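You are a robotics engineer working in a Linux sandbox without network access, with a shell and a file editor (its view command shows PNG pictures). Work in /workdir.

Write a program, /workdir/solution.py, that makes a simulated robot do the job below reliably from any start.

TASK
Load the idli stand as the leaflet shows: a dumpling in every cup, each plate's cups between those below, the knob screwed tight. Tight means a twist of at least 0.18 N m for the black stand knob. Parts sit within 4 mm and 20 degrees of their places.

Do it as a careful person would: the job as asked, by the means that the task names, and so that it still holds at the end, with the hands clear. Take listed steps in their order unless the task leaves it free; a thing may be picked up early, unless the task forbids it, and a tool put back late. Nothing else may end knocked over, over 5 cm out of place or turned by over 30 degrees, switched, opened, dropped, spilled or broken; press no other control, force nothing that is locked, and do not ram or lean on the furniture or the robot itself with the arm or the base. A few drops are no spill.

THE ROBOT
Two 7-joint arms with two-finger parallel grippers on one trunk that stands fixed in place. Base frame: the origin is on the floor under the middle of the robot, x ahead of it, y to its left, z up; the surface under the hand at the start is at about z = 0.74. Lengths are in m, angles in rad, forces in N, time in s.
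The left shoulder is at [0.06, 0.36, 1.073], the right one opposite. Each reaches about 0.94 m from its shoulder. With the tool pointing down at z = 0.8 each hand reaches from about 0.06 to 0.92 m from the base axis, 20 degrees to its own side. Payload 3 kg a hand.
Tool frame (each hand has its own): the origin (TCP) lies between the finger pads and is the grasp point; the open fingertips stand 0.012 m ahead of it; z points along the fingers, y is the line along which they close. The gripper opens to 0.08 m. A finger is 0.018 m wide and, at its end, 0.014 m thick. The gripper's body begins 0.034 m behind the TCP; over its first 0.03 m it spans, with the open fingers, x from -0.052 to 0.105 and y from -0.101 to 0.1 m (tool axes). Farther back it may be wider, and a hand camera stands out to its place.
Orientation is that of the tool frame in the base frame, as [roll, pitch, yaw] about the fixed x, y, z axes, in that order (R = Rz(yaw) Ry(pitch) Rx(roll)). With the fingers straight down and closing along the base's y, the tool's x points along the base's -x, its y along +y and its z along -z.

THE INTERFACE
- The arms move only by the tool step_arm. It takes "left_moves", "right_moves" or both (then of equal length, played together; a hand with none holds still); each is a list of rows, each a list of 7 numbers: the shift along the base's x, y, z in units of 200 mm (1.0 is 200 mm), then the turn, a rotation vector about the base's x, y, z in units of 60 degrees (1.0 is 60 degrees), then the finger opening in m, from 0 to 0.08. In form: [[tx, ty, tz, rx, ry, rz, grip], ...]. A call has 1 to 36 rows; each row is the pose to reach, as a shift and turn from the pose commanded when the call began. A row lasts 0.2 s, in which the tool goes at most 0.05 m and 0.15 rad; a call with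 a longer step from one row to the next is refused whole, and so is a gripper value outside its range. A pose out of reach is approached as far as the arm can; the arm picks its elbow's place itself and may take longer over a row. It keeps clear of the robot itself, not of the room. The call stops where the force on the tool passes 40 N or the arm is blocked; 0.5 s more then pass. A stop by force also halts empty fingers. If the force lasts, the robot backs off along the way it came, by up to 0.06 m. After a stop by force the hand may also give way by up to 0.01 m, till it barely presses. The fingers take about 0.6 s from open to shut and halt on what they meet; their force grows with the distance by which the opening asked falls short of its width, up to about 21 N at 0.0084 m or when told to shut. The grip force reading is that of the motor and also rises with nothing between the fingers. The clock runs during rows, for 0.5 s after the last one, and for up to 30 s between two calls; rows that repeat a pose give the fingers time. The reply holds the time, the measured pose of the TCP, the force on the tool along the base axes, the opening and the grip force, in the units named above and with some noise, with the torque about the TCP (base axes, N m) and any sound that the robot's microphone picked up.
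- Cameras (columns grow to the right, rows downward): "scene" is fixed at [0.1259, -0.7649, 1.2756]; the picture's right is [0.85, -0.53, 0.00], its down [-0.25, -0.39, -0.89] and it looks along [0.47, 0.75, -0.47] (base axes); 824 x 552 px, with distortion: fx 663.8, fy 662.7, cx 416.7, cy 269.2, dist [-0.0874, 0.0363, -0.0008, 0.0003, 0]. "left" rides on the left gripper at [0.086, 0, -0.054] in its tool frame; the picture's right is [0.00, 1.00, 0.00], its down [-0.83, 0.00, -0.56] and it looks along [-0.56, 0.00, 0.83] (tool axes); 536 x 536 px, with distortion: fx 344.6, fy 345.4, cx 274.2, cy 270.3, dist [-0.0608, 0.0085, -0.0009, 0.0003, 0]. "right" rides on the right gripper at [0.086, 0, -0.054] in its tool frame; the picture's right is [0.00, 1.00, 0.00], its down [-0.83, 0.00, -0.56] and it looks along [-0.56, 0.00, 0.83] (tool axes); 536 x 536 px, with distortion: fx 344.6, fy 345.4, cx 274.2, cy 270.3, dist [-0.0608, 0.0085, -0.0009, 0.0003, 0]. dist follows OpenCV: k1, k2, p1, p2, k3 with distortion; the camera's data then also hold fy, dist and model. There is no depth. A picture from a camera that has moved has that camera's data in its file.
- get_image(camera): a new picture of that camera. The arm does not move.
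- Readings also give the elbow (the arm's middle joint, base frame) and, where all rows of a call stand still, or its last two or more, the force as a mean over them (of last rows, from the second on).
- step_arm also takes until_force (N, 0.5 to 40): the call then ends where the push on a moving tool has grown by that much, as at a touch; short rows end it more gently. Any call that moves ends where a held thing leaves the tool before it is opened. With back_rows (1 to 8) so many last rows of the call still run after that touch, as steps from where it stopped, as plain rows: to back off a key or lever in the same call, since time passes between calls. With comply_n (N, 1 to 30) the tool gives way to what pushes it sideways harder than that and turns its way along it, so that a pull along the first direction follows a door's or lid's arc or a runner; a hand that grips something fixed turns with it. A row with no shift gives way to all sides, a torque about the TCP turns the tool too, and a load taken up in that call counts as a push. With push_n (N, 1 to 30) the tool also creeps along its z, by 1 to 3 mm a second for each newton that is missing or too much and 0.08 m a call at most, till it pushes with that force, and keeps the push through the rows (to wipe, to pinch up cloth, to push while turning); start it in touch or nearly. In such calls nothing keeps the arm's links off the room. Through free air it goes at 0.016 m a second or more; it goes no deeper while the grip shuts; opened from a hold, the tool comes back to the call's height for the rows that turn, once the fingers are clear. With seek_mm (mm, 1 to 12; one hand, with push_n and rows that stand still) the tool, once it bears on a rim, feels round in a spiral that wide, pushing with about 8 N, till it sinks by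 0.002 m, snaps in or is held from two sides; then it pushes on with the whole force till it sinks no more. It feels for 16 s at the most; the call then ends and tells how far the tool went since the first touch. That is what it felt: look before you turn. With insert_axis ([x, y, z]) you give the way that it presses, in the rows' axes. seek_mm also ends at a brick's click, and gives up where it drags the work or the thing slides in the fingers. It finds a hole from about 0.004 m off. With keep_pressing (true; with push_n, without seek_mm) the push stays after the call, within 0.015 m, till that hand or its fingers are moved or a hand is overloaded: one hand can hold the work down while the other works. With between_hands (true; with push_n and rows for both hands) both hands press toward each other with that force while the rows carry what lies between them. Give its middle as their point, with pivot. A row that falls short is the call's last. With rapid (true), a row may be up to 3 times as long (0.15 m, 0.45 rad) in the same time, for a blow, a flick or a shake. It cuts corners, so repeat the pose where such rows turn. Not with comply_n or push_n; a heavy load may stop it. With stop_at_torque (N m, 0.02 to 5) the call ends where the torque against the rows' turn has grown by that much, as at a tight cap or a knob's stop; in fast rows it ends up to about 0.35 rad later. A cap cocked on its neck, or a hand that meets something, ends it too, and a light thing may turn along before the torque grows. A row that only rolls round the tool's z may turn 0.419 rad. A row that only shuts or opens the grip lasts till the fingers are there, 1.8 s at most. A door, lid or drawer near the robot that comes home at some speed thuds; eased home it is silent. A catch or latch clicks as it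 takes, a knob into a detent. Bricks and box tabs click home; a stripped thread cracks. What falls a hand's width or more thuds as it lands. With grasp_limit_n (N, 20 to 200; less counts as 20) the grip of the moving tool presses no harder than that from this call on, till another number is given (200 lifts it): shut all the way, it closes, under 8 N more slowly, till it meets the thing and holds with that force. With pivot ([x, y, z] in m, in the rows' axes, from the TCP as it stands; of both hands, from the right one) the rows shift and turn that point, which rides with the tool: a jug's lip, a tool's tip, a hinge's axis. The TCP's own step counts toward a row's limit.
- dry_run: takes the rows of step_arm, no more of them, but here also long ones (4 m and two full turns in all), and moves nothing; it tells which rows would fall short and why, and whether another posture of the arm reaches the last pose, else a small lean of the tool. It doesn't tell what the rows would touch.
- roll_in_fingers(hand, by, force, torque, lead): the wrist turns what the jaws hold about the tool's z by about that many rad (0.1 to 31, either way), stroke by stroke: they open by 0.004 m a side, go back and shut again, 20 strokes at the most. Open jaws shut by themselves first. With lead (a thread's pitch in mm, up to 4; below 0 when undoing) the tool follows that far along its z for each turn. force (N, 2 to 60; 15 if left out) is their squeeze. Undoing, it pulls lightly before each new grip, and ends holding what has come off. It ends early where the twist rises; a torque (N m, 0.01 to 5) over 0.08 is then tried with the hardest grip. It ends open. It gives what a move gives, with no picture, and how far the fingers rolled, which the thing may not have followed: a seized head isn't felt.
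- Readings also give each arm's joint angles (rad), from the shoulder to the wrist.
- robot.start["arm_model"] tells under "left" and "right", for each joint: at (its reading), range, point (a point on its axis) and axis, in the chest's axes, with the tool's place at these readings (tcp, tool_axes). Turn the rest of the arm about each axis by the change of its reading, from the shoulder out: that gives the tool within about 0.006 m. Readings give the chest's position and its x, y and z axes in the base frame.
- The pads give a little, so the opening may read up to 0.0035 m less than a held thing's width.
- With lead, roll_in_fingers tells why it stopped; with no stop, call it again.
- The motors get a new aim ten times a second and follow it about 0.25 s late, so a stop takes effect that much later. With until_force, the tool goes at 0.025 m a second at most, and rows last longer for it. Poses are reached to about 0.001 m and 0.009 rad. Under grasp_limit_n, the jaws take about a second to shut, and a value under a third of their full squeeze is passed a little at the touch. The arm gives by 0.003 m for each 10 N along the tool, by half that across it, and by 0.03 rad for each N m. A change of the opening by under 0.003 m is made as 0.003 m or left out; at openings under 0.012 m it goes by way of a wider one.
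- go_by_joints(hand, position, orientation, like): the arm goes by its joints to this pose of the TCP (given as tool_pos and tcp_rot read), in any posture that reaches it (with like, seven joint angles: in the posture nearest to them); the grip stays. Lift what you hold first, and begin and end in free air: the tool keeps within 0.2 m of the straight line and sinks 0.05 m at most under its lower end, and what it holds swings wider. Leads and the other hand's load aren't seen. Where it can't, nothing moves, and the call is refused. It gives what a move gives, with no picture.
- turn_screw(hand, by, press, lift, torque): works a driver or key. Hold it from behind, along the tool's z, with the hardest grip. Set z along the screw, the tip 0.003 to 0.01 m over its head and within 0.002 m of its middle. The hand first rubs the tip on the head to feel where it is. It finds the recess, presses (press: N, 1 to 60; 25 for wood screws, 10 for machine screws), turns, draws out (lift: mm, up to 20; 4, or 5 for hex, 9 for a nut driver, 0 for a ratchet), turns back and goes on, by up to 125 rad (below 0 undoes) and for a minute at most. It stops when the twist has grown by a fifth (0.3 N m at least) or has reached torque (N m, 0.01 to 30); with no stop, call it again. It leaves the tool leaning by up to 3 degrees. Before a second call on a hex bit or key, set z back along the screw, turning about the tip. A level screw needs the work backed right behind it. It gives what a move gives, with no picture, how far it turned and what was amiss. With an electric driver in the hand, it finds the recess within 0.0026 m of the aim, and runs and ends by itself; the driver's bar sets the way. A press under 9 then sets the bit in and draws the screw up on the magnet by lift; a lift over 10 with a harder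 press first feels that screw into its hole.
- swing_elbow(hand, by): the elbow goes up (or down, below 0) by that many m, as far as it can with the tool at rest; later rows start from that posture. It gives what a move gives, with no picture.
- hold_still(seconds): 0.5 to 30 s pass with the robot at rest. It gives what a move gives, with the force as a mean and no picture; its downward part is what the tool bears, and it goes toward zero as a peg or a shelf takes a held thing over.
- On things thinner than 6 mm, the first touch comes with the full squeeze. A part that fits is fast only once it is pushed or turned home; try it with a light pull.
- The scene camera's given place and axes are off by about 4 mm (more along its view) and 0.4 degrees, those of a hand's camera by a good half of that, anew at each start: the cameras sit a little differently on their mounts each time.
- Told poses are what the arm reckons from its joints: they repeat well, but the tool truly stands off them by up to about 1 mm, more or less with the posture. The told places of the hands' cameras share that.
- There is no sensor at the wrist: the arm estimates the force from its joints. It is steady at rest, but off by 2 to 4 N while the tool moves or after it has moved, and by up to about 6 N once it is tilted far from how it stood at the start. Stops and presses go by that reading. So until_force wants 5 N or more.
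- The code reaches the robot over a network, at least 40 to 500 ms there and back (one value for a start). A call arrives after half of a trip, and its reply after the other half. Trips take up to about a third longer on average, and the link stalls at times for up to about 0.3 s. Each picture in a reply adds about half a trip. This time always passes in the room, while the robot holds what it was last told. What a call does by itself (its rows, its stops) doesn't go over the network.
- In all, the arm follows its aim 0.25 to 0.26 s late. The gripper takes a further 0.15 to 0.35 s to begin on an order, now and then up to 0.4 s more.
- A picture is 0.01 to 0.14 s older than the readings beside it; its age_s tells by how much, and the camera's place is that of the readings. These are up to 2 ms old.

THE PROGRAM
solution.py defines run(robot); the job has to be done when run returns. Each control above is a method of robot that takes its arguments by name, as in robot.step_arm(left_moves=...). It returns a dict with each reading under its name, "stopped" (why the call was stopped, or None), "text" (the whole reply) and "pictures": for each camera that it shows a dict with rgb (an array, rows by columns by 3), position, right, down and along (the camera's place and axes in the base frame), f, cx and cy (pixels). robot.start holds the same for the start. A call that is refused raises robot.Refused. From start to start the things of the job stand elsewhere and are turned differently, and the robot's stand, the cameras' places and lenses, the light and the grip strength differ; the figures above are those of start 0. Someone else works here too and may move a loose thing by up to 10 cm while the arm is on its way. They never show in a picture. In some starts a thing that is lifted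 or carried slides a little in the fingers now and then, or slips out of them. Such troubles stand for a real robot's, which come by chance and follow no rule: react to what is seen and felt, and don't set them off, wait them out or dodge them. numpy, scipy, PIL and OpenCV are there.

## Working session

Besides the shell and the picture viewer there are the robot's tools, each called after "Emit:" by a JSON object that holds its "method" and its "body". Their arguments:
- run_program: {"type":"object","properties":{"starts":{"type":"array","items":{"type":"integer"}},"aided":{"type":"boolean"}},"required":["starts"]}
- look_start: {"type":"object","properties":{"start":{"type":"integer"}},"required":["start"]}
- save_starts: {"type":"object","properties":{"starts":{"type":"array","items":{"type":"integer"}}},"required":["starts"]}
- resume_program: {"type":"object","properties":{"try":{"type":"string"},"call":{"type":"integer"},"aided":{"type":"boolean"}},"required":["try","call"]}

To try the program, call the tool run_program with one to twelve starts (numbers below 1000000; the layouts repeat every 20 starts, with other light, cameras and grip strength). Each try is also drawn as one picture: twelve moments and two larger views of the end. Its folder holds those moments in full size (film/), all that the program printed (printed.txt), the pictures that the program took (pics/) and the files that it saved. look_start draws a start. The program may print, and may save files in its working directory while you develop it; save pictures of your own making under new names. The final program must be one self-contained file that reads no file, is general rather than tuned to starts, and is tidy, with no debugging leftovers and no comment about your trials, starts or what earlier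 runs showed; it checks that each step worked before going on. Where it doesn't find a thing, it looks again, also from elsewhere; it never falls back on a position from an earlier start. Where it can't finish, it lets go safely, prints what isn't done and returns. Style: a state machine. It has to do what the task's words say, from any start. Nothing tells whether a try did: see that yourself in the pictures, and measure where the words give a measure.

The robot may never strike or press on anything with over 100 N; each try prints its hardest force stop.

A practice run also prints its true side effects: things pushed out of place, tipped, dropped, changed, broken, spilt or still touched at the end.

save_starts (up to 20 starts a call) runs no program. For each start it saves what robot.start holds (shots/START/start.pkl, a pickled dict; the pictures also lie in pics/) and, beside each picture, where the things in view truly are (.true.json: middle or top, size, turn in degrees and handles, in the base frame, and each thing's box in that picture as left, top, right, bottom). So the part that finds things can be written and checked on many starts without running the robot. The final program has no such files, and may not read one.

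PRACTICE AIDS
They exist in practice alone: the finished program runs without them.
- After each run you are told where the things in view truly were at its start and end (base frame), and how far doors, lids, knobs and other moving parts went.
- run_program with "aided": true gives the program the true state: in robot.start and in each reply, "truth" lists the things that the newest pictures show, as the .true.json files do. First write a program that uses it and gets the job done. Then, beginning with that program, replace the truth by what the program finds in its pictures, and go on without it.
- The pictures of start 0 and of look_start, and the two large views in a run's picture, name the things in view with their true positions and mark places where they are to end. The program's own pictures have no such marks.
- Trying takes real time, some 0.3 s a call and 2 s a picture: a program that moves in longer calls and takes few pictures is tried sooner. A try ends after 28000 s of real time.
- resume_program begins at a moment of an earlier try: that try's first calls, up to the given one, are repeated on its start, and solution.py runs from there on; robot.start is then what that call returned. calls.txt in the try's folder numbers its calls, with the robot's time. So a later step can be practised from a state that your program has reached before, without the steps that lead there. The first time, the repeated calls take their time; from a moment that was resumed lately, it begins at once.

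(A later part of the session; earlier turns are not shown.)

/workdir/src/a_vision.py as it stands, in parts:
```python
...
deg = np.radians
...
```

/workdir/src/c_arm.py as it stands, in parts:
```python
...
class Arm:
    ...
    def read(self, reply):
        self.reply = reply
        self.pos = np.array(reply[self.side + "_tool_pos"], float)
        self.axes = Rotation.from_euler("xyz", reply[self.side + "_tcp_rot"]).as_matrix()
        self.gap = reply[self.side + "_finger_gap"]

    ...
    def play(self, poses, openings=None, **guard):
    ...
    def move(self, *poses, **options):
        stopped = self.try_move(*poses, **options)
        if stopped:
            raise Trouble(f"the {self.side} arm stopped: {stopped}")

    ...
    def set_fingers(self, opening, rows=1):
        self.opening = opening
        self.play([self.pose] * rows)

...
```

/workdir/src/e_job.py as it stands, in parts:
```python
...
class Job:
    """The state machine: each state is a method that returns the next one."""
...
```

```bash
cd /workdir && cat src/dev.py build.py tmp/mkresume.py tmp/x1.py tmp/ed.py tmp/data.py tmp/show.py; cat tmp/resume.py | cut -c1-200 | head -30
```

```text
import pickle, time, traceback, base64, zlib
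LOG=[]; VIEWS=[]; CALLS=[0]; STATE=['']; SNAPS={}
def fmt(x):
    if isinstance(x,np.ndarray): return '['+' '.join(f'{v:.3g}' if abs(v)>=0.01 else '0' for v in x.ravel())+']'
    if isinstance(x,(float,np.floating)): return f'{x:.4g}'
    return str(x)
def _log(self,*a): LOG.append(f'{CALLS[0]:4d} '+' '.join(fmt(x) for x in a))
Job.log=_log
def dev_top(self,view):
    s=self.scene; p=fit_plate(view,s.top_plate()); B=[settle([view],DUMPLING,s.cup(i),0.004) for i in range(3)]
    hub=lattice(s.top_plate()+upright(0,0,HUB_TOP),x=(0.001,0.0005),y=(0.001,0.0005))
    return 'dz',(p[2]-s.top_plate()[2])*1e3,'yaw',np.degrees(s.top_yaw),'at',s.stand[:2]*1e3,view.match(PLATE,p),np.array([dumpling_likeness(view,b) for b in B]),'off',np.array([apart(b,s.cup(i))*1e3*s.filled[i] for i,b in enumerate(B)]),'collar',view.match(COLLAR,hub).max(),''.join('01'[int(x)] for x in s.top_load())
Job.dev_top=dev_top
class Spy:
    def __init__(s,robot): s.r=robot; s.start=robot.start; s.Refused=robot.Refused
    def __getattr__(s,n):
        def call(**k):
            r=getattr(s.r,n)(**k); CALLS[0]+=1
            t=r.get('text','')
            if r.get('stopped') or 'heard' in t: LOG.append(f"{CALLS[0]:4d}   ! {STATE[0]} {n} {r.get('stopped')} {[l for l in t.splitlines() if 'heard' in l]}")
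            return r
        return call
_look=Arm.look
def look(self):
    v=_look(self)
    VIEWS.append(dict(call=CALLS[0],state=STATE[0],side=self.side,pic={k:x for k,x in v.picture.items() if k!='rgb'},pos=self.pos,rot=self.axes,gap=self.gap,mount=self.mount,table=self.table,scene=snap(JOB[0])))
    return v
Arm.look=look
JOB=[None]
def snap(j):
    s=dict(j.scene.__dict__); s['loose']={k.name:list(v) for k,v in s['loose'].items()}; s.pop('tray_spots'); s['filled']=list(s['filled'])
    l=None if j.load is None else {**j.load.__dict__,'kind':j.load.kind.name,'arm':j.load.arm.side}
    return pickle.loads(pickle.dumps(dict(scene=s,load=l,arm=j.arm.side,placed=j.placed and j.placed.name,arms=[dict(mount=a.mount,table=a.table,opening=a.opening,shoulder=a.shoulder,aim=a.aim) for a in j.arms])))
def traced(name):
    f=getattr(Job,name)
    def g(self):
        STATE[0]=name; SNAPS[CALLS[0],name]=snap(self)
        try: return f(self)
        except Trouble as t: LOG.append(f'{CALLS[0]:4d} TROUBLE {name}: {t}'); raise
    g.__name__=name; setattr(Job,name,g)
def restore(robot,blob,calls):
    d=pickle.loads(zlib.decompress(base64.b64decode(blob))); K={k.name:k for k in KINDS}
    robot.start.setdefault('chest position',[0,0,1.073]); robot.start.setdefault('arm_model',{s:{'point':[[0.06,y,0]]} for s,y in(('left',.36),('right',-.36))})
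    j=Job(robot); A={a.side:a for a in j.arms}
    for a,x in zip(j.arms,d['arms']): a.__dict__.update(x)
    j.scene.__dict__.update(d['scene']); j.scene.loose={K[k]:v for k,v in d['scene']['loose'].items()}
    j.arm=A[d['arm']]; j.placed=K.get(d['placed']); j.uncalibrated=[]
    if d['load']:
        l=d['load']; j.load=Load(K[l['kind']],A[l['arm']],l['source'],l['grasp'],l['end_yaw']); j.load.__dict__.update({k:v for k,v in l.items() if k not in('kind','arm')})
    CALLS[0]=calls
    return j
RESUME=None
def run(robot):
    import inspect
    src={n for n,f in vars(Job).items() if inspect.isfunction(f) and f.__code__.co_argcount==1 and n not in('log','run','wanted','overviews','close_gently','stand_views','let_go','holds','__init__') and not n.startswith('is_')}
    for n in src: traced(n)
    spy=Spy(robot); t0=time.process_time()
    try:
        if RESUME:
            JOB[0]=j=restore(spy,RESUME[0],RESUME[1]); j.start=getattr(j,RESUME[2])
        else: JOB[0]=j=Job(spy)
        j.run()
    except Exception: LOG.append(traceback.format_exc()); print(traceback.format_exc()[-600:])
    open('log.txt','w').write('\n'.join(LOG)+f'\ncpu {time.process_time()-t0:.0f}\n'); pickle.dump(dict(views=VIEWS,snaps=SNAPS),open('dev.pkl','wb'))
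"""build.py [dev [extra.py]]: joins src/ into solution.py; dev adds logging and saves the views."""
import sys,re,glob
dev=len(sys.argv)>1
out=open('/workdir/src/head.txt').read()
for f in sorted(glob.glob('/workdir/src/[a-e]_*.py')):
    s=open(f).read()
    s=re.sub(r'^from [a-e]_\w+ import \*\n\n?','\n\n',s,flags=re.M)
    if not dev: s=re.sub(r'^ *self\.log\(.*\n','',s,flags=re.M)
    out+=s
if dev:
    out+=open('/workdir/src/dev.py').read()
    for f in sys.argv[2:]: out+=open(f).read()
open('/workdir/solution.py','w').write(out)
compile(out,'solution.py','exec')
"""mkresume.py RUN CALL STATE [start_state]: writes tmp/resume.py"""
import sys,glob,pickle,zlib,base64
run=glob.glob(f'/workdir/runs/{int(sys.argv[1]):03d}_*')[0] if sys.argv[1].isdigit() else '/workdir/runs/'+sys.argv[1]
S=pickle.load(open(run+'/dev.pkl','rb'))['snaps']; key=(int(sys.argv[2]),sys.argv[3])
open('/workdir/tmp/resume.py','w').write(f"\nRESUME=({base64.b64encode(zlib.compress(pickle.dumps(S[key])))!r},{key[0]},{sys.argv[-1]!r})\n")
def exp(self):
    load,arm,scene=self.load,self.arm,self.scene; R=self.robot
    arm.read(R.hold_still(seconds=0.5)); arm.aim=arm.pos,arm.axes; arm.opening=0.05
    def s(): r=arm.reply; return f"{np.degrees(np.arctan2(-arm.axes[0,1],arm.axes[1,1])):.1f}:{r['right_moment'][2]:.2f}{'!' if r['stopped'] else ''}"
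    def truth():
        T=R.get_image(camera=arm.side).get('truth',[])
        self.log('   truth',*[(t['name'][-5:],t['centre'],t.get('turn',t.get('yaw_deg',t.get('yaw')))) for t in T if 'knob' in t['name'] or 'stand' in t['name'] or ('plate' in t['name'] and t['centre'][2]>0.88)],arm.pos*1e3,arm.reply['right_contact_force'],arm.gap)
    def turn(a,n=1,**k):
        p=arm.pose; arm.play([p+[0,0,0,a*(i+1)/n,0] for i in range(n)],**k); return s()
    p=arm.pose; p[4]=0; p[3]=deg(60); p[2]=0.9300; arm.move(p)
    self.log('free',*[turn(-0.03) for k in range(8)],'back',*[turn(0.03) for k in range(4)],'on',*[turn(-0.03) for k in range(4)])
    arm.set_fingers(0.0); arm.set_fingers(0.0,2); self.log('shut',s()); truth()
    for j in range(3): self.log('nopush',*[turn(-0.03) for k in range(5)]); truth()
    self.log('back',*[turn(0.01) for k in range(3)]); truth()
    arm.play([arm.pose]*10,push_n=15); self.log(s(),arm.reply['text'][-300:]); arm.aim=arm.pos,arm.axes; truth()
    for j in range(3):
        o=[]
        for k in range(5): o.append(turn(-0.03,2,push_n=15)); arm.aim=np.r_[arm.aim[0][:2],arm.pos[2]],arm.aim[1]
        self.log('push',*o); truth()
    arm.set_fingers(0.05,3); self.log('open',s(),*[turn(-0.03) for k in range(3)]); truth()
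Job.exp=exp
def sub(f,a,b):
    s=open(f).read(); assert s.count(a)==1,(f,s.count(a),a); open(f,'w').write(s.replace(a,b))
def between(f,a,b,new):
    s=open(f).read(); i=s.index(a); j=s.index(b,i); open(f,'w').write(s[:i]+new+s[j:])
A,B,C,D,E,DEV=['/workdir/src/'+n+'.py' for n in('a_vision','b_things','c_arm','d_scene','e_job','dev')]
import sys,pickle,json,glob,numpy as np,cv2
sys.path.insert(0,'/workdir/src')
from scipy.spatial.transform import Rotation
def run11(s):
    return pickle.load(open(f'/workdir/runs/011_start{s}/data.pkl','rb'))
def shots(s):
    st=pickle.load(open(f'/workdir/shots/{s}/start.pkl','rb')); T={}
    for f in glob.glob(f'/workdir/shots/{s}/**/*.true.json',recursive=True):
        J=json.load(open(f)); J=J if isinstance(J,list) else J.get('things',J)
        for t in J: T[(t['name'],tuple(t['centre']))]=t
    return [dict(tag='start',side=h,pic=st['pictures'][h],pos=np.array(st[h+'_tool_pos']),rot=Rotation.from_euler('xyz',st[h+'_tcp_rot']).as_matrix(),truth=list(T.values())) for h in('left','right')]
def old(f,side=None):
    d=pickle.load(open(f'/workdir/runs/{f}.pkl','rb')); L=d['last']
    side=side or min(('left','right'),key=lambda h:np.linalg.norm(np.array(L[h+'_tool_pos'])-d['pic']['position']))
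    return dict(tag=f,side=side,pic=d['pic'],pos=np.array(L[side+'_tool_pos']),rot=Rotation.from_euler('xyz',L[side+'_tcp_rot']).as_matrix(),gap=L[side+'_finger_gap'],truth=d.get('truth'))
def tile(ims,cols,out):
    H=max(i.shape[0] for i in ims); W=max(i.shape[1] for i in ims); rows=(len(ims)+cols-1)//cols
    T=np.zeros((rows*H,cols*W,3),np.uint8)
    for k,i in enumerate(ims): T[k//cols*H:k//cols*H+i.shape[0],k%cols*W:k%cols*W+i.shape[1]]=i
    cv2.imwrite(out,T[...,::-1])
def views11(s,tags=None):
    from a_vision import View
    M=pickle.load(open('/workdir/tmp/mounts.pkl','rb')); out=[]
    for d in run11(s):
        if tags and d['tag'] not in tags: continue
        v=View(d['pic'],d['pos'],d['rot'],0.08,M[s,d['side']][0]); v.d=d; v.table=M[s,d['side']][1]; out.append(v)
    return out
def truth11(s):
    T={}
    for d in run11(s)[5:]:
        for t in d['truth']: T[t['name'],tuple(t['centre'])]=t
    return list(T.values())
def runviews(run,states=None,calls=None):
    from a_vision import View
    run=glob.glob(f'/workdir/runs/{run}')[0] if '_' in str(run) else glob.glob(f'/workdir/runs/{int(run):03d}_*')[0]
    D=pickle.load(open(run+'/dev.pkl','rb')); fs=sorted(f for f in glob.glob(run+'/pics/*_left.png')+glob.glob(run+'/pics/*_right.png') if not f.split('/')[-1].startswith('000'))
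    fs.sort(key=lambda f:int(f.split('/')[-1].split('_')[0])); fs=fs[len(fs)-len(D['views']):]
    for d,f in zip(D['views'],fs):
        if (states and d['state'] not in states) or (calls and d['call'] not in calls): continue
        pic=dict(d['pic'],rgb=cv2.imread(f)[...,::-1].copy())
        v=View(pic,d['pos'],d['rot'],d['gap'],d['mount']); v.d=d; v.table=d['table']; v.run=run; v.file=f; yield v
def scene_of(v):
    from d_scene import Scene,KINDS
    s=Scene(); s.__dict__.update(v.d['scene']['scene']); s.loose={k:list(s.loose[k.name]) for k in KINDS}; return s
def draw(im,v,O,p,c=(255,0,0)):
    for u in v.trace(O,p)[0][0]: cv2.circle(im,(int(round(u[0])),int(round(u[1]))),0,c,-1)
from data import *
from d_scene import *
run=sys.argv[1]; calls=[int(a) for a in sys.argv[2:]]; ims=[]
for v in runviews(run,calls=calls):
    im=v.picture['rgb'].copy(); s=scene_of(v)
    for k in KINDS:
        for p in s.loose[k]: draw(im,v,RIM if k is PLATES else k.outline,p)
    if s.plates: draw(im,v,PLATE,s.top_plate(),(0,255,255))
    cv2.putText(im,f"{v.d['call']} {v.d['state']}",(5,15),0,0.5,(255,255,0),1); ims.append(im)
tile(ims,min(3,len(ims)),'/workdir/tmp/m.png')

RESUME=(b'eJyNk11IFFEUx9f2E1IpKjMkCYlYCqyHLAntVlbmLi5+PCiUyezs5J2cndnmA9k+KC1XzQErr5QQIWFBX/tQmkHRkD1IhRn2YNQWKKaCWBZqRkHdmdkVK1e7D7Nn9t7z/5/zm3NPmZqazAZtnUB22SyQFEshLWQ4TgiHPoYQKVSCZIvgI0iKV0ObR/L6GJ
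```

```bash
cd /workdir && cat > tmp/x1.py <<'EOF'
def exp(self):
    load,arm,scene=self.load,self.arm,self.scene; R=self.robot
    arm.read(R.hold_still(seconds=0.5)); arm.aim=arm.pos,arm.axes; arm.opening=0.05
    def s(): r=arm.reply; return f"{np.degrees(np.arctan2(-arm.axes[0,1],arm.axes[1,1])):.1f}:{r['right_moment'][2]:.2f}{'!' if r['stopped'] else ''}"
    def truth():
        T=R.get_image(camera=arm.side).get('truth',[])
        self.log('   truth',*[(t['name'][-5:],t['centre'],t.get('turn',t.get('yaw_deg',t.get('yaw')))) for t in T if 'knob' in t['name'] or 'stand' in t['name'] or ('plate' in t['name'] and t['centre'][2]>0.88)],arm.pos*1e3,arm.reply['right_contact_force'],arm.gap)
    def turn(a,n=1,rest=3,**k):
        p=arm.pose; arm.play([p+[0,0,0,a*min(i+1,n)/n,0] for i in range(n+rest)],**k); return s()
    p=arm.pose; p[4]=0; p[3]=deg(120); p[2]=0.9320; arm.move(p)
    self.log('free',*[turn(-0.06) for k in range(8)])
    self.log(arm.reply['text'])
    self.log('hold',*[(arm.read(R.hold_still(seconds=1)),s())[1] for k in range(4)])
    arm.set_fingers(0.0); arm.set_fingers(0.0,2); self.log('shut',s()); truth()
    arm.play([arm.pose]*10,push_n=20); self.log(s(),arm.reply['text'][-300:]); truth()
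    for j in range(7):
        o=[]
        for k in range(5): o.append(turn(-0.06,2,push_n=20)+f"/{arm.pos[2]*1e3:.1f}")
        self.log('push',*o); truth()
    self.log(arm.reply['text'])
Job.exp=exp
EOF
python build.py dev tmp/x1.py tmp/resume.py; ls runs | tail -8
```

```text
015_start3
016_start3
017_start3
018_start3
019_start3
020_start0
021_start0
022_start0
```

Emit:
{"method": "resume_program", "body": {"try": "021_start0", "call": 476, "aided": true}}

```text
start 0: the program ran to its end; ended at 1100 s after 61 calls; force stops 0; side effects: idli knob is still touched; picture: runs/023_start0/film.png
truly, at the start (base frame, m): idli stand middle [0.54, 0.061, 0.826], turned -84.0 degrees; idli plate middle [0.47, 0.426, 0.756], turned -90.0 degrees; rice dumpling middle [0.522, 0.299, 0.761], turned -90.0 degrees; rice dumpling middle [0.597, 0.299, 0.761], turned -40.0 degrees; rice dumpling middle [0.672, 0.299, 0.761], turned 10.0 degrees; steel spacer middle [0.432, 0.297, 0.754], turned -90.0 degrees; idli plate middle [0.47, -0.286, 0.756], turned -75.0 degrees; rice dumpling middle [0.522, -0.159, 0.761], turned -70.0 degrees; rice dumpling middle [0.597, -0.159, 0.761], turned -20.0 degrees; rice dumpling middle [0.672, -0.159, 0.761], turned 30.0 degrees; steel spacer middle [0.432, -0.157, 0.754], turned -90.0 degrees; idli plate middle [0.644, 0.426, 0.756], turned -60.0 degrees; rice dumpling middle [0.522, 0.229, 0.761], turned -50.0 degrees; rice dumpling middle [0.597, 0.229, 0.761], turned 0.0 degrees; rice dumpling middle [0.672, 0.229, 0.761], turned 50.0 degrees; steel spacer middle [0.437, 0.146, 0.75], turned 112.0 degrees
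truly, at the end (base frame, m): idli stand middle [0.54, 0.063, 0.826], turned -102.0 degrees; idli plate middle [0.539, 0.063, 0.77], turned -108.0 degrees; rice dumpling middle [0.577, 0.045, 0.857], turned -134.0 degrees; rice dumpling middle [0.502, 0.038, 0.857], turned -155.0 degrees; rice dumpling middle [0.537, 0.107, 0.857], turned 75.0 degrees; idli plate middle [0.54, 0.063, 0.81], turned -50.0 degrees; rice dumpling middle [0.573, 0.091, 0.897], turned -76.0 degrees; rice dumpling middle [0.5, 0.079, 0.897], turned -20.0 degrees; rice dumpling middle [0.546, 0.021, 0.897], turned 79.0 degrees; idli plate middle [0.54, 0.063, 0.85], turned -117.0 degrees; rice dumpling middle [0.58, 0.049, 0.777], turned -68.0 degrees; rice dumpling middle [0.507, 0.033, 0.777], turned -63.0 degrees; rice dumpling middle [0.53, 0.105, 0.777], turned -107.0 degrees; idli plate middle [0.539, 0.063, 0.89], turned -52.0 degrees; rice dumpling middle [0.573, 0.091, 0.817], turned 96.0 degrees; rice dumpling middle [0.548, 0.019, 0.817], turned 11.0 degrees
```

```bash
cd /workdir && cat runs/023_start0/log.txt; ls runs/023_start0
```

```text
 467 free 116.8:-0.10 113.1:-0.04 109.9:-0.08 106.2:-0.24 102.9:-0.11 99.3:-0.06 95.9:-0.19 92.7:-0.27
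 467 t: 1030.9
left_tool_pos: [0.3909, 0.4795, 1.099]
left_tcp_rot: [-3.14, 0.0, -3.14]
left_contact_force: [2.3, -0.4, -1.4]
left_mean force: [2.33, -0.32, -1.48]
left_moment: [0.06, 0.06, -0.02]
left_finger_gap: 0.08
left_gripper_force: 0.1
left_joint angles: [0.019, -0.675, -0.319, 2.595, -0.209, 1.204, -0.155]
left_elbow: [-0.0759, 0.3889, 1.3689]
right_tool_pos: [0.5402, 0.0601, 0.9323]
right_tcp_rot: [3.138, 0.002, -1.524]
right_contact_force: [-0.1, -1.4, 1.4]
right_mean force: [-0.1, -1.43, 1.48]
right_moment: [0.5, 0.03, -0.27]
right_finger_gap: 0.0508
right_gripper_force: 0.0
right_joint angles: [0.335, 0.461, 0.421, 1.852, -0.234, 0.88, -0.752]
right_elbow: [0.2452, -0.26, 1.3229]
right joints allow a turn about the tool's z of: [2.967, -3.316]
chest position: [0.0, 0.0002, 1.0729]
chest axes: [[1.0, 0.0, 0.0], [0.0, 1.0, 0.0], [0.0, 0.0, 1.0]]
 471 hold 92.7:-0.26 92.7:-0.27 92.7:-0.27 92.7:-0.27
 473 shut 92.3:-0.23
 474    truth ('stand', [0.54, 0.06, 0.826], -85.0) ('plate', [0.54, 0.059, 0.89], -32.0) [540 60.1 932] [0.5, -1.0, 1.0] 0.0328
 475 92.3:-0.22 e: 21.5
right_joint angles: [0.337, 0.463, 0.419, 1.85, -0.234, 0.876, -0.744]
right_elbow: [0.2459, -0.2598, 1.3222]
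right joints allow a turn about the tool's z of: [3.491, -3.316]
chest position: [-0.0005, -0.0, 1.0729]
chest axes: [[1.0, 0.0, 0.0005], [0.0, 1.0, 0.0002], [-0.0005, -0.0002, 1.0]]
 476    truth ('stand', [0.541, 0.06, 0.826], -85.0) ('plate', [0.541, 0.06, 0.89], -32.0) [541 60.4 932] [-4.2, -5.7, 19.8] 0.0328
 481 push 89.4:-0.08/931.5 85.7:-0.04/931.3 82.4:-0.13/931.0 79.0:-0.10/930.2 75.5:-0.18/930.0
 482    truth ('stand', [0.541, 0.061, 0.826], -85.0) ('plate', [0.541, 0.06, 0.89], -33.0) [541 61.5 930] [-2.6, -3.1, 19.6] 0.0328
 487 push 72.2:-0.09/929.8 68.7:-0.12/930.0 65.4:0.10/929.8 61.7:0.08/929.7 58.7:-0.08/929.5
 488    truth ('stand', [0.541, 0.061, 0.826], -85.0) ('plate', [0.541, 0.061, 0.89], -33.0) [542 61.6 930] [-1.8, -1.6, 20.5] 0.0328
 493 push 55.2:0.13/929.2 51.6:0.03/928.9 48.3:-0.07/928.9 44.8:-0.02/928.7 41.5:0.00/928.6
 494    truth ('stand', [0.541, 0.061, 0.826], -86.0) ('plate', [0.541, 0.061, 0.89], -34.0) [542 61.7 929] [-0.4, -2.3, 19.4] 0.0328
 499 push 37.9:0.06/928.3 34.5:-0.04/928.2 31.0:0.05/928.2 27.8:0.16/928.1 24.3:0.15/928.1
 500    truth ('stand', [0.541, 0.062, 0.826], -87.0) ('plate', [0.541, 0.061, 0.89], -35.0) [542 61.9 928] [-0.4, -2.9, 19.3] 0.0328
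 505 push 20.9:0.11/928.0 17.6:0.21/928.0 13.9:0.20/927.9 10.5:0.32/927.9 7.2:0.20/927.9
 506    truth ('stand', [0.541, 0.062, 0.826], -91.0) ('plate', [0.54, 0.061, 0.89], -41.0) [542 61.8 928] [2.5, -1.7, 20.0] 0.0331
 511 push 4.1:0.03/927.9 0.6:0.23/927.9 -3.1:0.36/927.9 -6.7:0.26/927.9 -9.8:0.11/927.9
 512    truth ('stand', [0.54, 0.063, 0.826], -101.0) ('plate', [0.539, 0.062, 0.89], -51.0) [542 62.1 928] [1.0, -1.9, 19.0] 0.0331
 517 push -13.6:-0.02/927.7 -17.1:0.03/926.9 -20.6:-0.10/926.1 -23.8:0.25/925.3 -27.0:0.17/924.9
 518    truth ('stand', [0.54, 0.063, 0.826], -102.0) ('plate', [0.539, 0.063, 0.89], -52.0) [542 61.5 925] [-1.2, -2.7, 20.7] 0.0331
 518 t: 1100.0
left_tool_pos: [0.3905, 0.4794, 1.0992]
left_tcp_rot: [-3.14, 0.0, -3.14]
left_contact_force: [2.6, -0.2, -1.8]
left_mean force: [2.46, -0.15, -1.74]
left_moment: [0.04, 0.09, -0.01]
left_finger_gap: 0.08
left_gripper_force: 0.0
left_joint angles: [0.019, -0.675, -0.319, 2.595, -0.209, 1.204, -0.155]
left_elbow: [-0.0759, 0.3889, 1.3689]
right_tool_pos: [0.5421, 0.0615, 0.9249]
right_tcp_rot: [3.135, 0.005, 2.67]
right_contact_force: [-1.2, -2.7, 20.7]
right_mean force: [-1.1, -2.51, 19.72]
right_moment: [0.15, 0.06, 0.17]
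right_finger_gap: 0.0331
right_gripper_force: 20.8
right_joint angles: [0.654, 0.442, 0.07, 1.857, -0.044, 0.84, 1.218]
right_elbow: [0.2219, -0.228, 1.324]
right joints allow a turn about the tool's z of: [1.396, -5.411]
chest position: [-0.0004, 0.0001, 1.0729]
chest axes: [[1.0, 0.0, 0.0004], [0.0, 1.0, 0.0001], [-0.0004, -0.0001, 1.0]]
cpu 0
calls.txt
dev.pkl
film
film.png
log.txt
pics
printed.txt
solution.py
```

```bash
cd /workdir && cat runs/020_start0/log.txt | cut -c1-400 | grep -v "^left\|^chest\|elbow" | head -70; echo ------; cat runs/021_start0/log.txt | cut -c1-400| grep -v "^left\|^chest\|elbow" | head -60; grep -h "grip plate\|grip spacer" runs/*/log.txt | awk '{print $6}' | sort -n | uniq -c | tr '\n' ' '
```

```text
 457 [0 0 0.0275] [0.539 0.0602 0.912]
 462   ! exp step_arm stopped in row 3 (right hand): the force on the tool changed by as much as was asked; the commanded pose now lies on the row's line, as far along as the tool got []
 463   ! exp step_arm stopped in row 2 (right hand): the force on the tool changed by as much as was asked; the commanded pose now lies on the row's line, as far along as the tool got []
 463 poke [-0.762 -0.0346 3.3] [-0.0236 -0.481 -3.2] stopped in row 2 (right hand): the force on the tool changed by as much as was asked; the commanded pose now lies on the row's line, as far along as the tool got [-0.4, -3.1, 0.8]
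 463 t: 808.6 | right_tool_pos: [0.5393, 0.0601, 0.9364] | right_tcp_rot: [-3.141, 0.0, -2.445] | right_contact_force: [-0.4, -3.1, 0.8] | right_moment: [0.46, 0.12, -0.02] | right_finger_gap: 0.0328 | right_gripper_force: 21.1 | right joints allow a turn about the tool's z of: [2.094, -4.189] | stopped in row 2 (right hand): the force on the tool changed by as much as was asked; the commanded pos
 465 t: 869.7 | right_tool_pos: [0.5394, 0.0602, 0.9346] | right_tcp_rot: [-3.13, 0.002, -1.744] | right_contact_force: [3.0, -1.4, 0.1] | right_mean force: [3.03, -1.48, 0.14] | right_moment: [0.35, 0.38, -0.07] | right_finger_gap: 0.0508 | right_gripper_force: 0.0 | fingers rolled: 14.992 | strokes: 7
 467 t: 925.0 | right_tool_pos: [0.5402, 0.0609, 0.9328] | right_tcp_rot: [3.133, 0.003, 2.098] | right_contact_force: [0.5, -0.9, 0.9] | right_mean force: [0.37, -1.44, 0.98] | right_moment: [0.31, 0.11, -0.26] | right_finger_gap: 0.0508 | right_gripper_force: 0.1 | fingers rolled: 14.992 | strokes: 6
 469   ! exp roll_in_fingers it turns too hard, or the strokes slip, at about 0.25 N m []
 469 t: 973.5 | right_tool_pos: [0.5401, 0.0593, 0.9311] | right_tcp_rot: [-3.138, 0.01, -2.721] | right_contact_force: [0.7, -2.9, 1.3] | right_mean force: [0.71, -2.75, 1.27] | right_moment: [0.5, 0.3, -0.24] | right_finger_gap: 0.0505 | right_gripper_force: 0.0 | fingers rolled: 7.697 | strokes: 5 | stopped: it turns too hard, or the strokes slip, at about 0.25 N m
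 471 t: 1040.1 | right_tool_pos: [0.5386, 0.0579, 0.9297] | right_tcp_rot: [3.133, 0.007, 1.991] | right_contact_force: [0.1, -0.9, -0.5] | right_mean force: [0.25, -1.25, -0.88] | right_moment: [0.41, 0.0, -0.27] | right_finger_gap: 0.0508 | right_gripper_force: 0.0 | fingers rolled: 14.155 | strokes: 8
cpu 1
------
 461   ! exp step_arm stopped in row 3 (right hand): the force on the tool changed by as much as was asked; the commanded pose now lies on the row's line, as far along as the tool got []
 462   ! exp step_arm stopped in row 2 (right hand): the force on the tool changed by as much as was asked; the commanded pose now lies on the row's line, as far along as the tool got []
 462 poke [0.438 0.165 3.4] [-0.124 -0.581 -3.1] stopped in row 2 (right hand): the force on the tool changed by as much as was asked; the commanded pose now lies on the row's line, as far along as the tool got [0.1, -2.3, -0.2]
 463 [] ['idli stand', 'idli plate', 'rice dumpling', 'rice dumpling', 'rice dumpling', 'idli plate', 'rice dumpling', 'rice dumpling', 'rice dumpling', 'idli plate', 'rice dumpling', 'rice dumpling', 'rice dumpling', 'idli plate', 'rice dumpling', 'rice dumpling']
 463    truth ('stand', [0.54, 0.06, 0.826], -84.0) ('plate', [0.54, 0.06, 0.89], -31.0)
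 464 t: 836.8 | tool_pos: [0.5397, 0.0603, 0.9354] | tcp_rot: [-3.14, 0.002, -2.167] | contact_force: [-0.4, -1.3, 1.1] | moment: [0.34, -0.08, -0.2] | finger_gap: 0.0508 | gripper_force: 0.1 | fingers rolled: 6.004 | strokes: 4
 465    truth ('stand', [0.54, 0.061, 0.826], -84.0) ('plate', [0.54, 0.06, 0.89], -31.0)
 466 t: 865.6 | tool_pos: [0.5394, 0.0599, 0.9348] | tcp_rot: [-3.128, -0.002, -1.885] | contact_force: [1.0, 0.2, 2.2] | moment: [0.36, 0.3, -0.1] | finger_gap: 0.0508 | gripper_force: 0.0 | fingers rolled: 6.004 | strokes: 4
 467    truth ('stand', [0.54, 0.061, 0.826], -85.0) ('plate', [0.54, 0.06, 0.89], -31.0)
 468 t: 905.1 | tool_pos: [0.54, 0.0607, 0.934] | tcp_rot: [-3.133, -0.009, -1.58] | contact_force: [-1.1, 1.1, 1.0] | moment: [0.22, -0.25, -0.15] | finger_gap: 0.0508 | gripper_force: 0.1 | fingers rolled: 6.004 | strokes: 5
 469    truth ('stand', [0.54, 0.061, 0.826], -85.0) ('plate', [0.54, 0.06, 0.89], -31.0)
 470 t: 943.9 | tool_pos: [0.5401, 0.0607, 0.9334] | tcp_rot: [-3.131, -0.01, -1.285] | contact_force: [1.0, -1.3, 2.2] | moment: [0.43, 0.06, -0.04] | finger_gap: 0.0508 | gripper_force: 0.1 | fingers rolled: 6.004 | strokes: 6
 471    truth ('stand', [0.54, 0.061, 0.826], -85.0) ('plate', [0.54, 0.06, 0.89], -32.0)
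 472 t: 963.6 | tool_pos: [0.5402, 0.0604, 0.9325] | tcp_rot: [3.141, 0.012, 2.136] | contact_force: [1.2, -1.0, 1.2] | moment: [0.38, 0.32, -0.19] | finger_gap: 0.0508 | gripper_force: 0.2 | fingers rolled: 6.004 | strokes: 3
 473    truth ('stand', [0.54, 0.06, 0.826], -85.0) ('plate', [0.54, 0.06, 0.89], -32.0)
 474 t: 992.0 | tool_pos: [0.5407, 0.06, 0.9312] | tcp_rot: [-3.129, 0.009, 2.415] | contact_force: [0.3, 0.1, 1.6] | moment: [0.15, 0.21, -0.12] | finger_gap: 0.0508 | gripper_force: 0.2 | fingers rolled: 6.004 | strokes: 3
 475    truth ('stand', [0.541, 0.06, 0.826], -85.0) ('plate', [0.54, 0.06, 0.89], -32.0)
 476   ! exp roll_in_fingers the twist at the wrist rose to the torque asked for []
 476 t: 1017.4 | tool_pos: [0.5403, 0.0601, 0.9308] | tcp_rot: [3.134, -0.019, -1.318] | contact_force: [-0.5, -0.2, 0.9] | moment: [0.38, 0.01, -0.28] | finger_gap: 0.0508 | gripper_force: 0.1 | fingers rolled: 1.501 | strokes: 3 | stopped: the twist at the wrist rose to the torque asked for
 477    truth ('stand', [0.541, 0.06, 0.826], -85.0) ('plate', [0.54, 0.059, 0.89], -32.0)
 478   ! exp roll_in_fingers the twist at the wrist rose to the torque asked for []
 478 t: 1029.2 | tool_pos: [0.5403, 0.0601, 0.9308] | tcp_rot: [3.135, -0.019, -1.31] | contact_force: [1.0, -0.8, -0.9] | moment: [0.33, 0.06, -0.21] | finger_gap: 0.0508 | gripper_force: 0.2 | fingers rolled: 0.0 | strokes: 2 | stopped: the twist at the wrist rose to the torque asked for
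 479    truth ('stand', [0.541, 0.06, 0.826], -85.0) ('plate', [0.54, 0.059, 0.89], -32.0)
 480 [] ['idli stand', 'idli plate', 'rice dumpling', 'rice dumpling', 'rice dumpling', 'idli plate', 'rice dumpling', 'rice dumpling', 'rice dumpling', 'idli plate', 'rice dumpling', 'rice dumpling', 'rice dumpling', 'idli plate', 'rice dumpling', 'rice dumpling']
 480    truth ('stand', [0.541, 0.06, 0.826], -85.0) ('plate', [0.54, 0.059, 0.89], -32.0)
cpu 0
```

```bash
cd /workdir && sed -n '/^def exp/,/^Job.exp/p' runs/021_start0/solution.py; tail -25 runs/021_start0/calls.txt | cut -c1-200
```

```text
def exp(self):
    load,arm,scene=self.load,self.arm,self.scene; R=self.robot
    def txt(r): return ' | '.join(l.replace('right_','') for l in r['text'].splitlines() if not l.startswith(('left','chest','right_joint a','right_elbow','right_mean')))
    def truth(full=False):
        r=R.get_image(camera=arm.side); T=r.get('truth',[])
        if full: self.log([t for t in T if 'knob' in t['name']],[t['name'] for t in T])
        self.log('   truth',*[(t['name'][-5:],t['centre'],t.get('turn',t.get('yaw_deg',t.get('yaw')))) for t in T if 'knob' in t['name'] or 'stand' in t['name'] or ('plate' in t['name'] and t['centre'][2]>0.88)])
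    tip=scene.stand[:3]+ROD_TOP*UP; mouth=load.local
    arm.move(hand_pose(np.r_[tip[:2],arm.point(mouth)[2]],load.end_yaw,0,mouth))
    self.poke(mouth,tip); truth(True)
    for k in range(8):
        r=R.roll_in_fingers(hand=arm.side,by=6.0,force=15,torque=0.08,lead=1.0); arm.read(r); arm.aim=arm.pos,arm.axes; self.log(txt(r)); truth()
    truth(True)
Job.exp=exp
456 803.3 s step_arm
457 803.4 s get_image
458 804.4 s step_arm
459 805.2 s step_arm
460 806.0 s step_arm
461 807.4 s step_arm
462 808.5 s step_arm
463 808.6 s get_image
464 836.8 s roll_in_fingers
465 836.9 s get_image
466 865.6 s roll_in_fingers
467 865.7 s get_image
468 905.1 s roll_in_fingers
469 905.2 s get_image
470 943.9 s roll_in_fingers
471 944.0 s get_image
472 963.6 s roll_in_fingers
473 963.6 s get_image
474 992.0 s roll_in_fingers
475 992.1 s get_image
476 1017.4 s roll_in_fingers
477 1017.5 s get_image
478 1029.2 s roll_in_fingers
479 1029.3 s get_image
480 1029.5 s get_image
```

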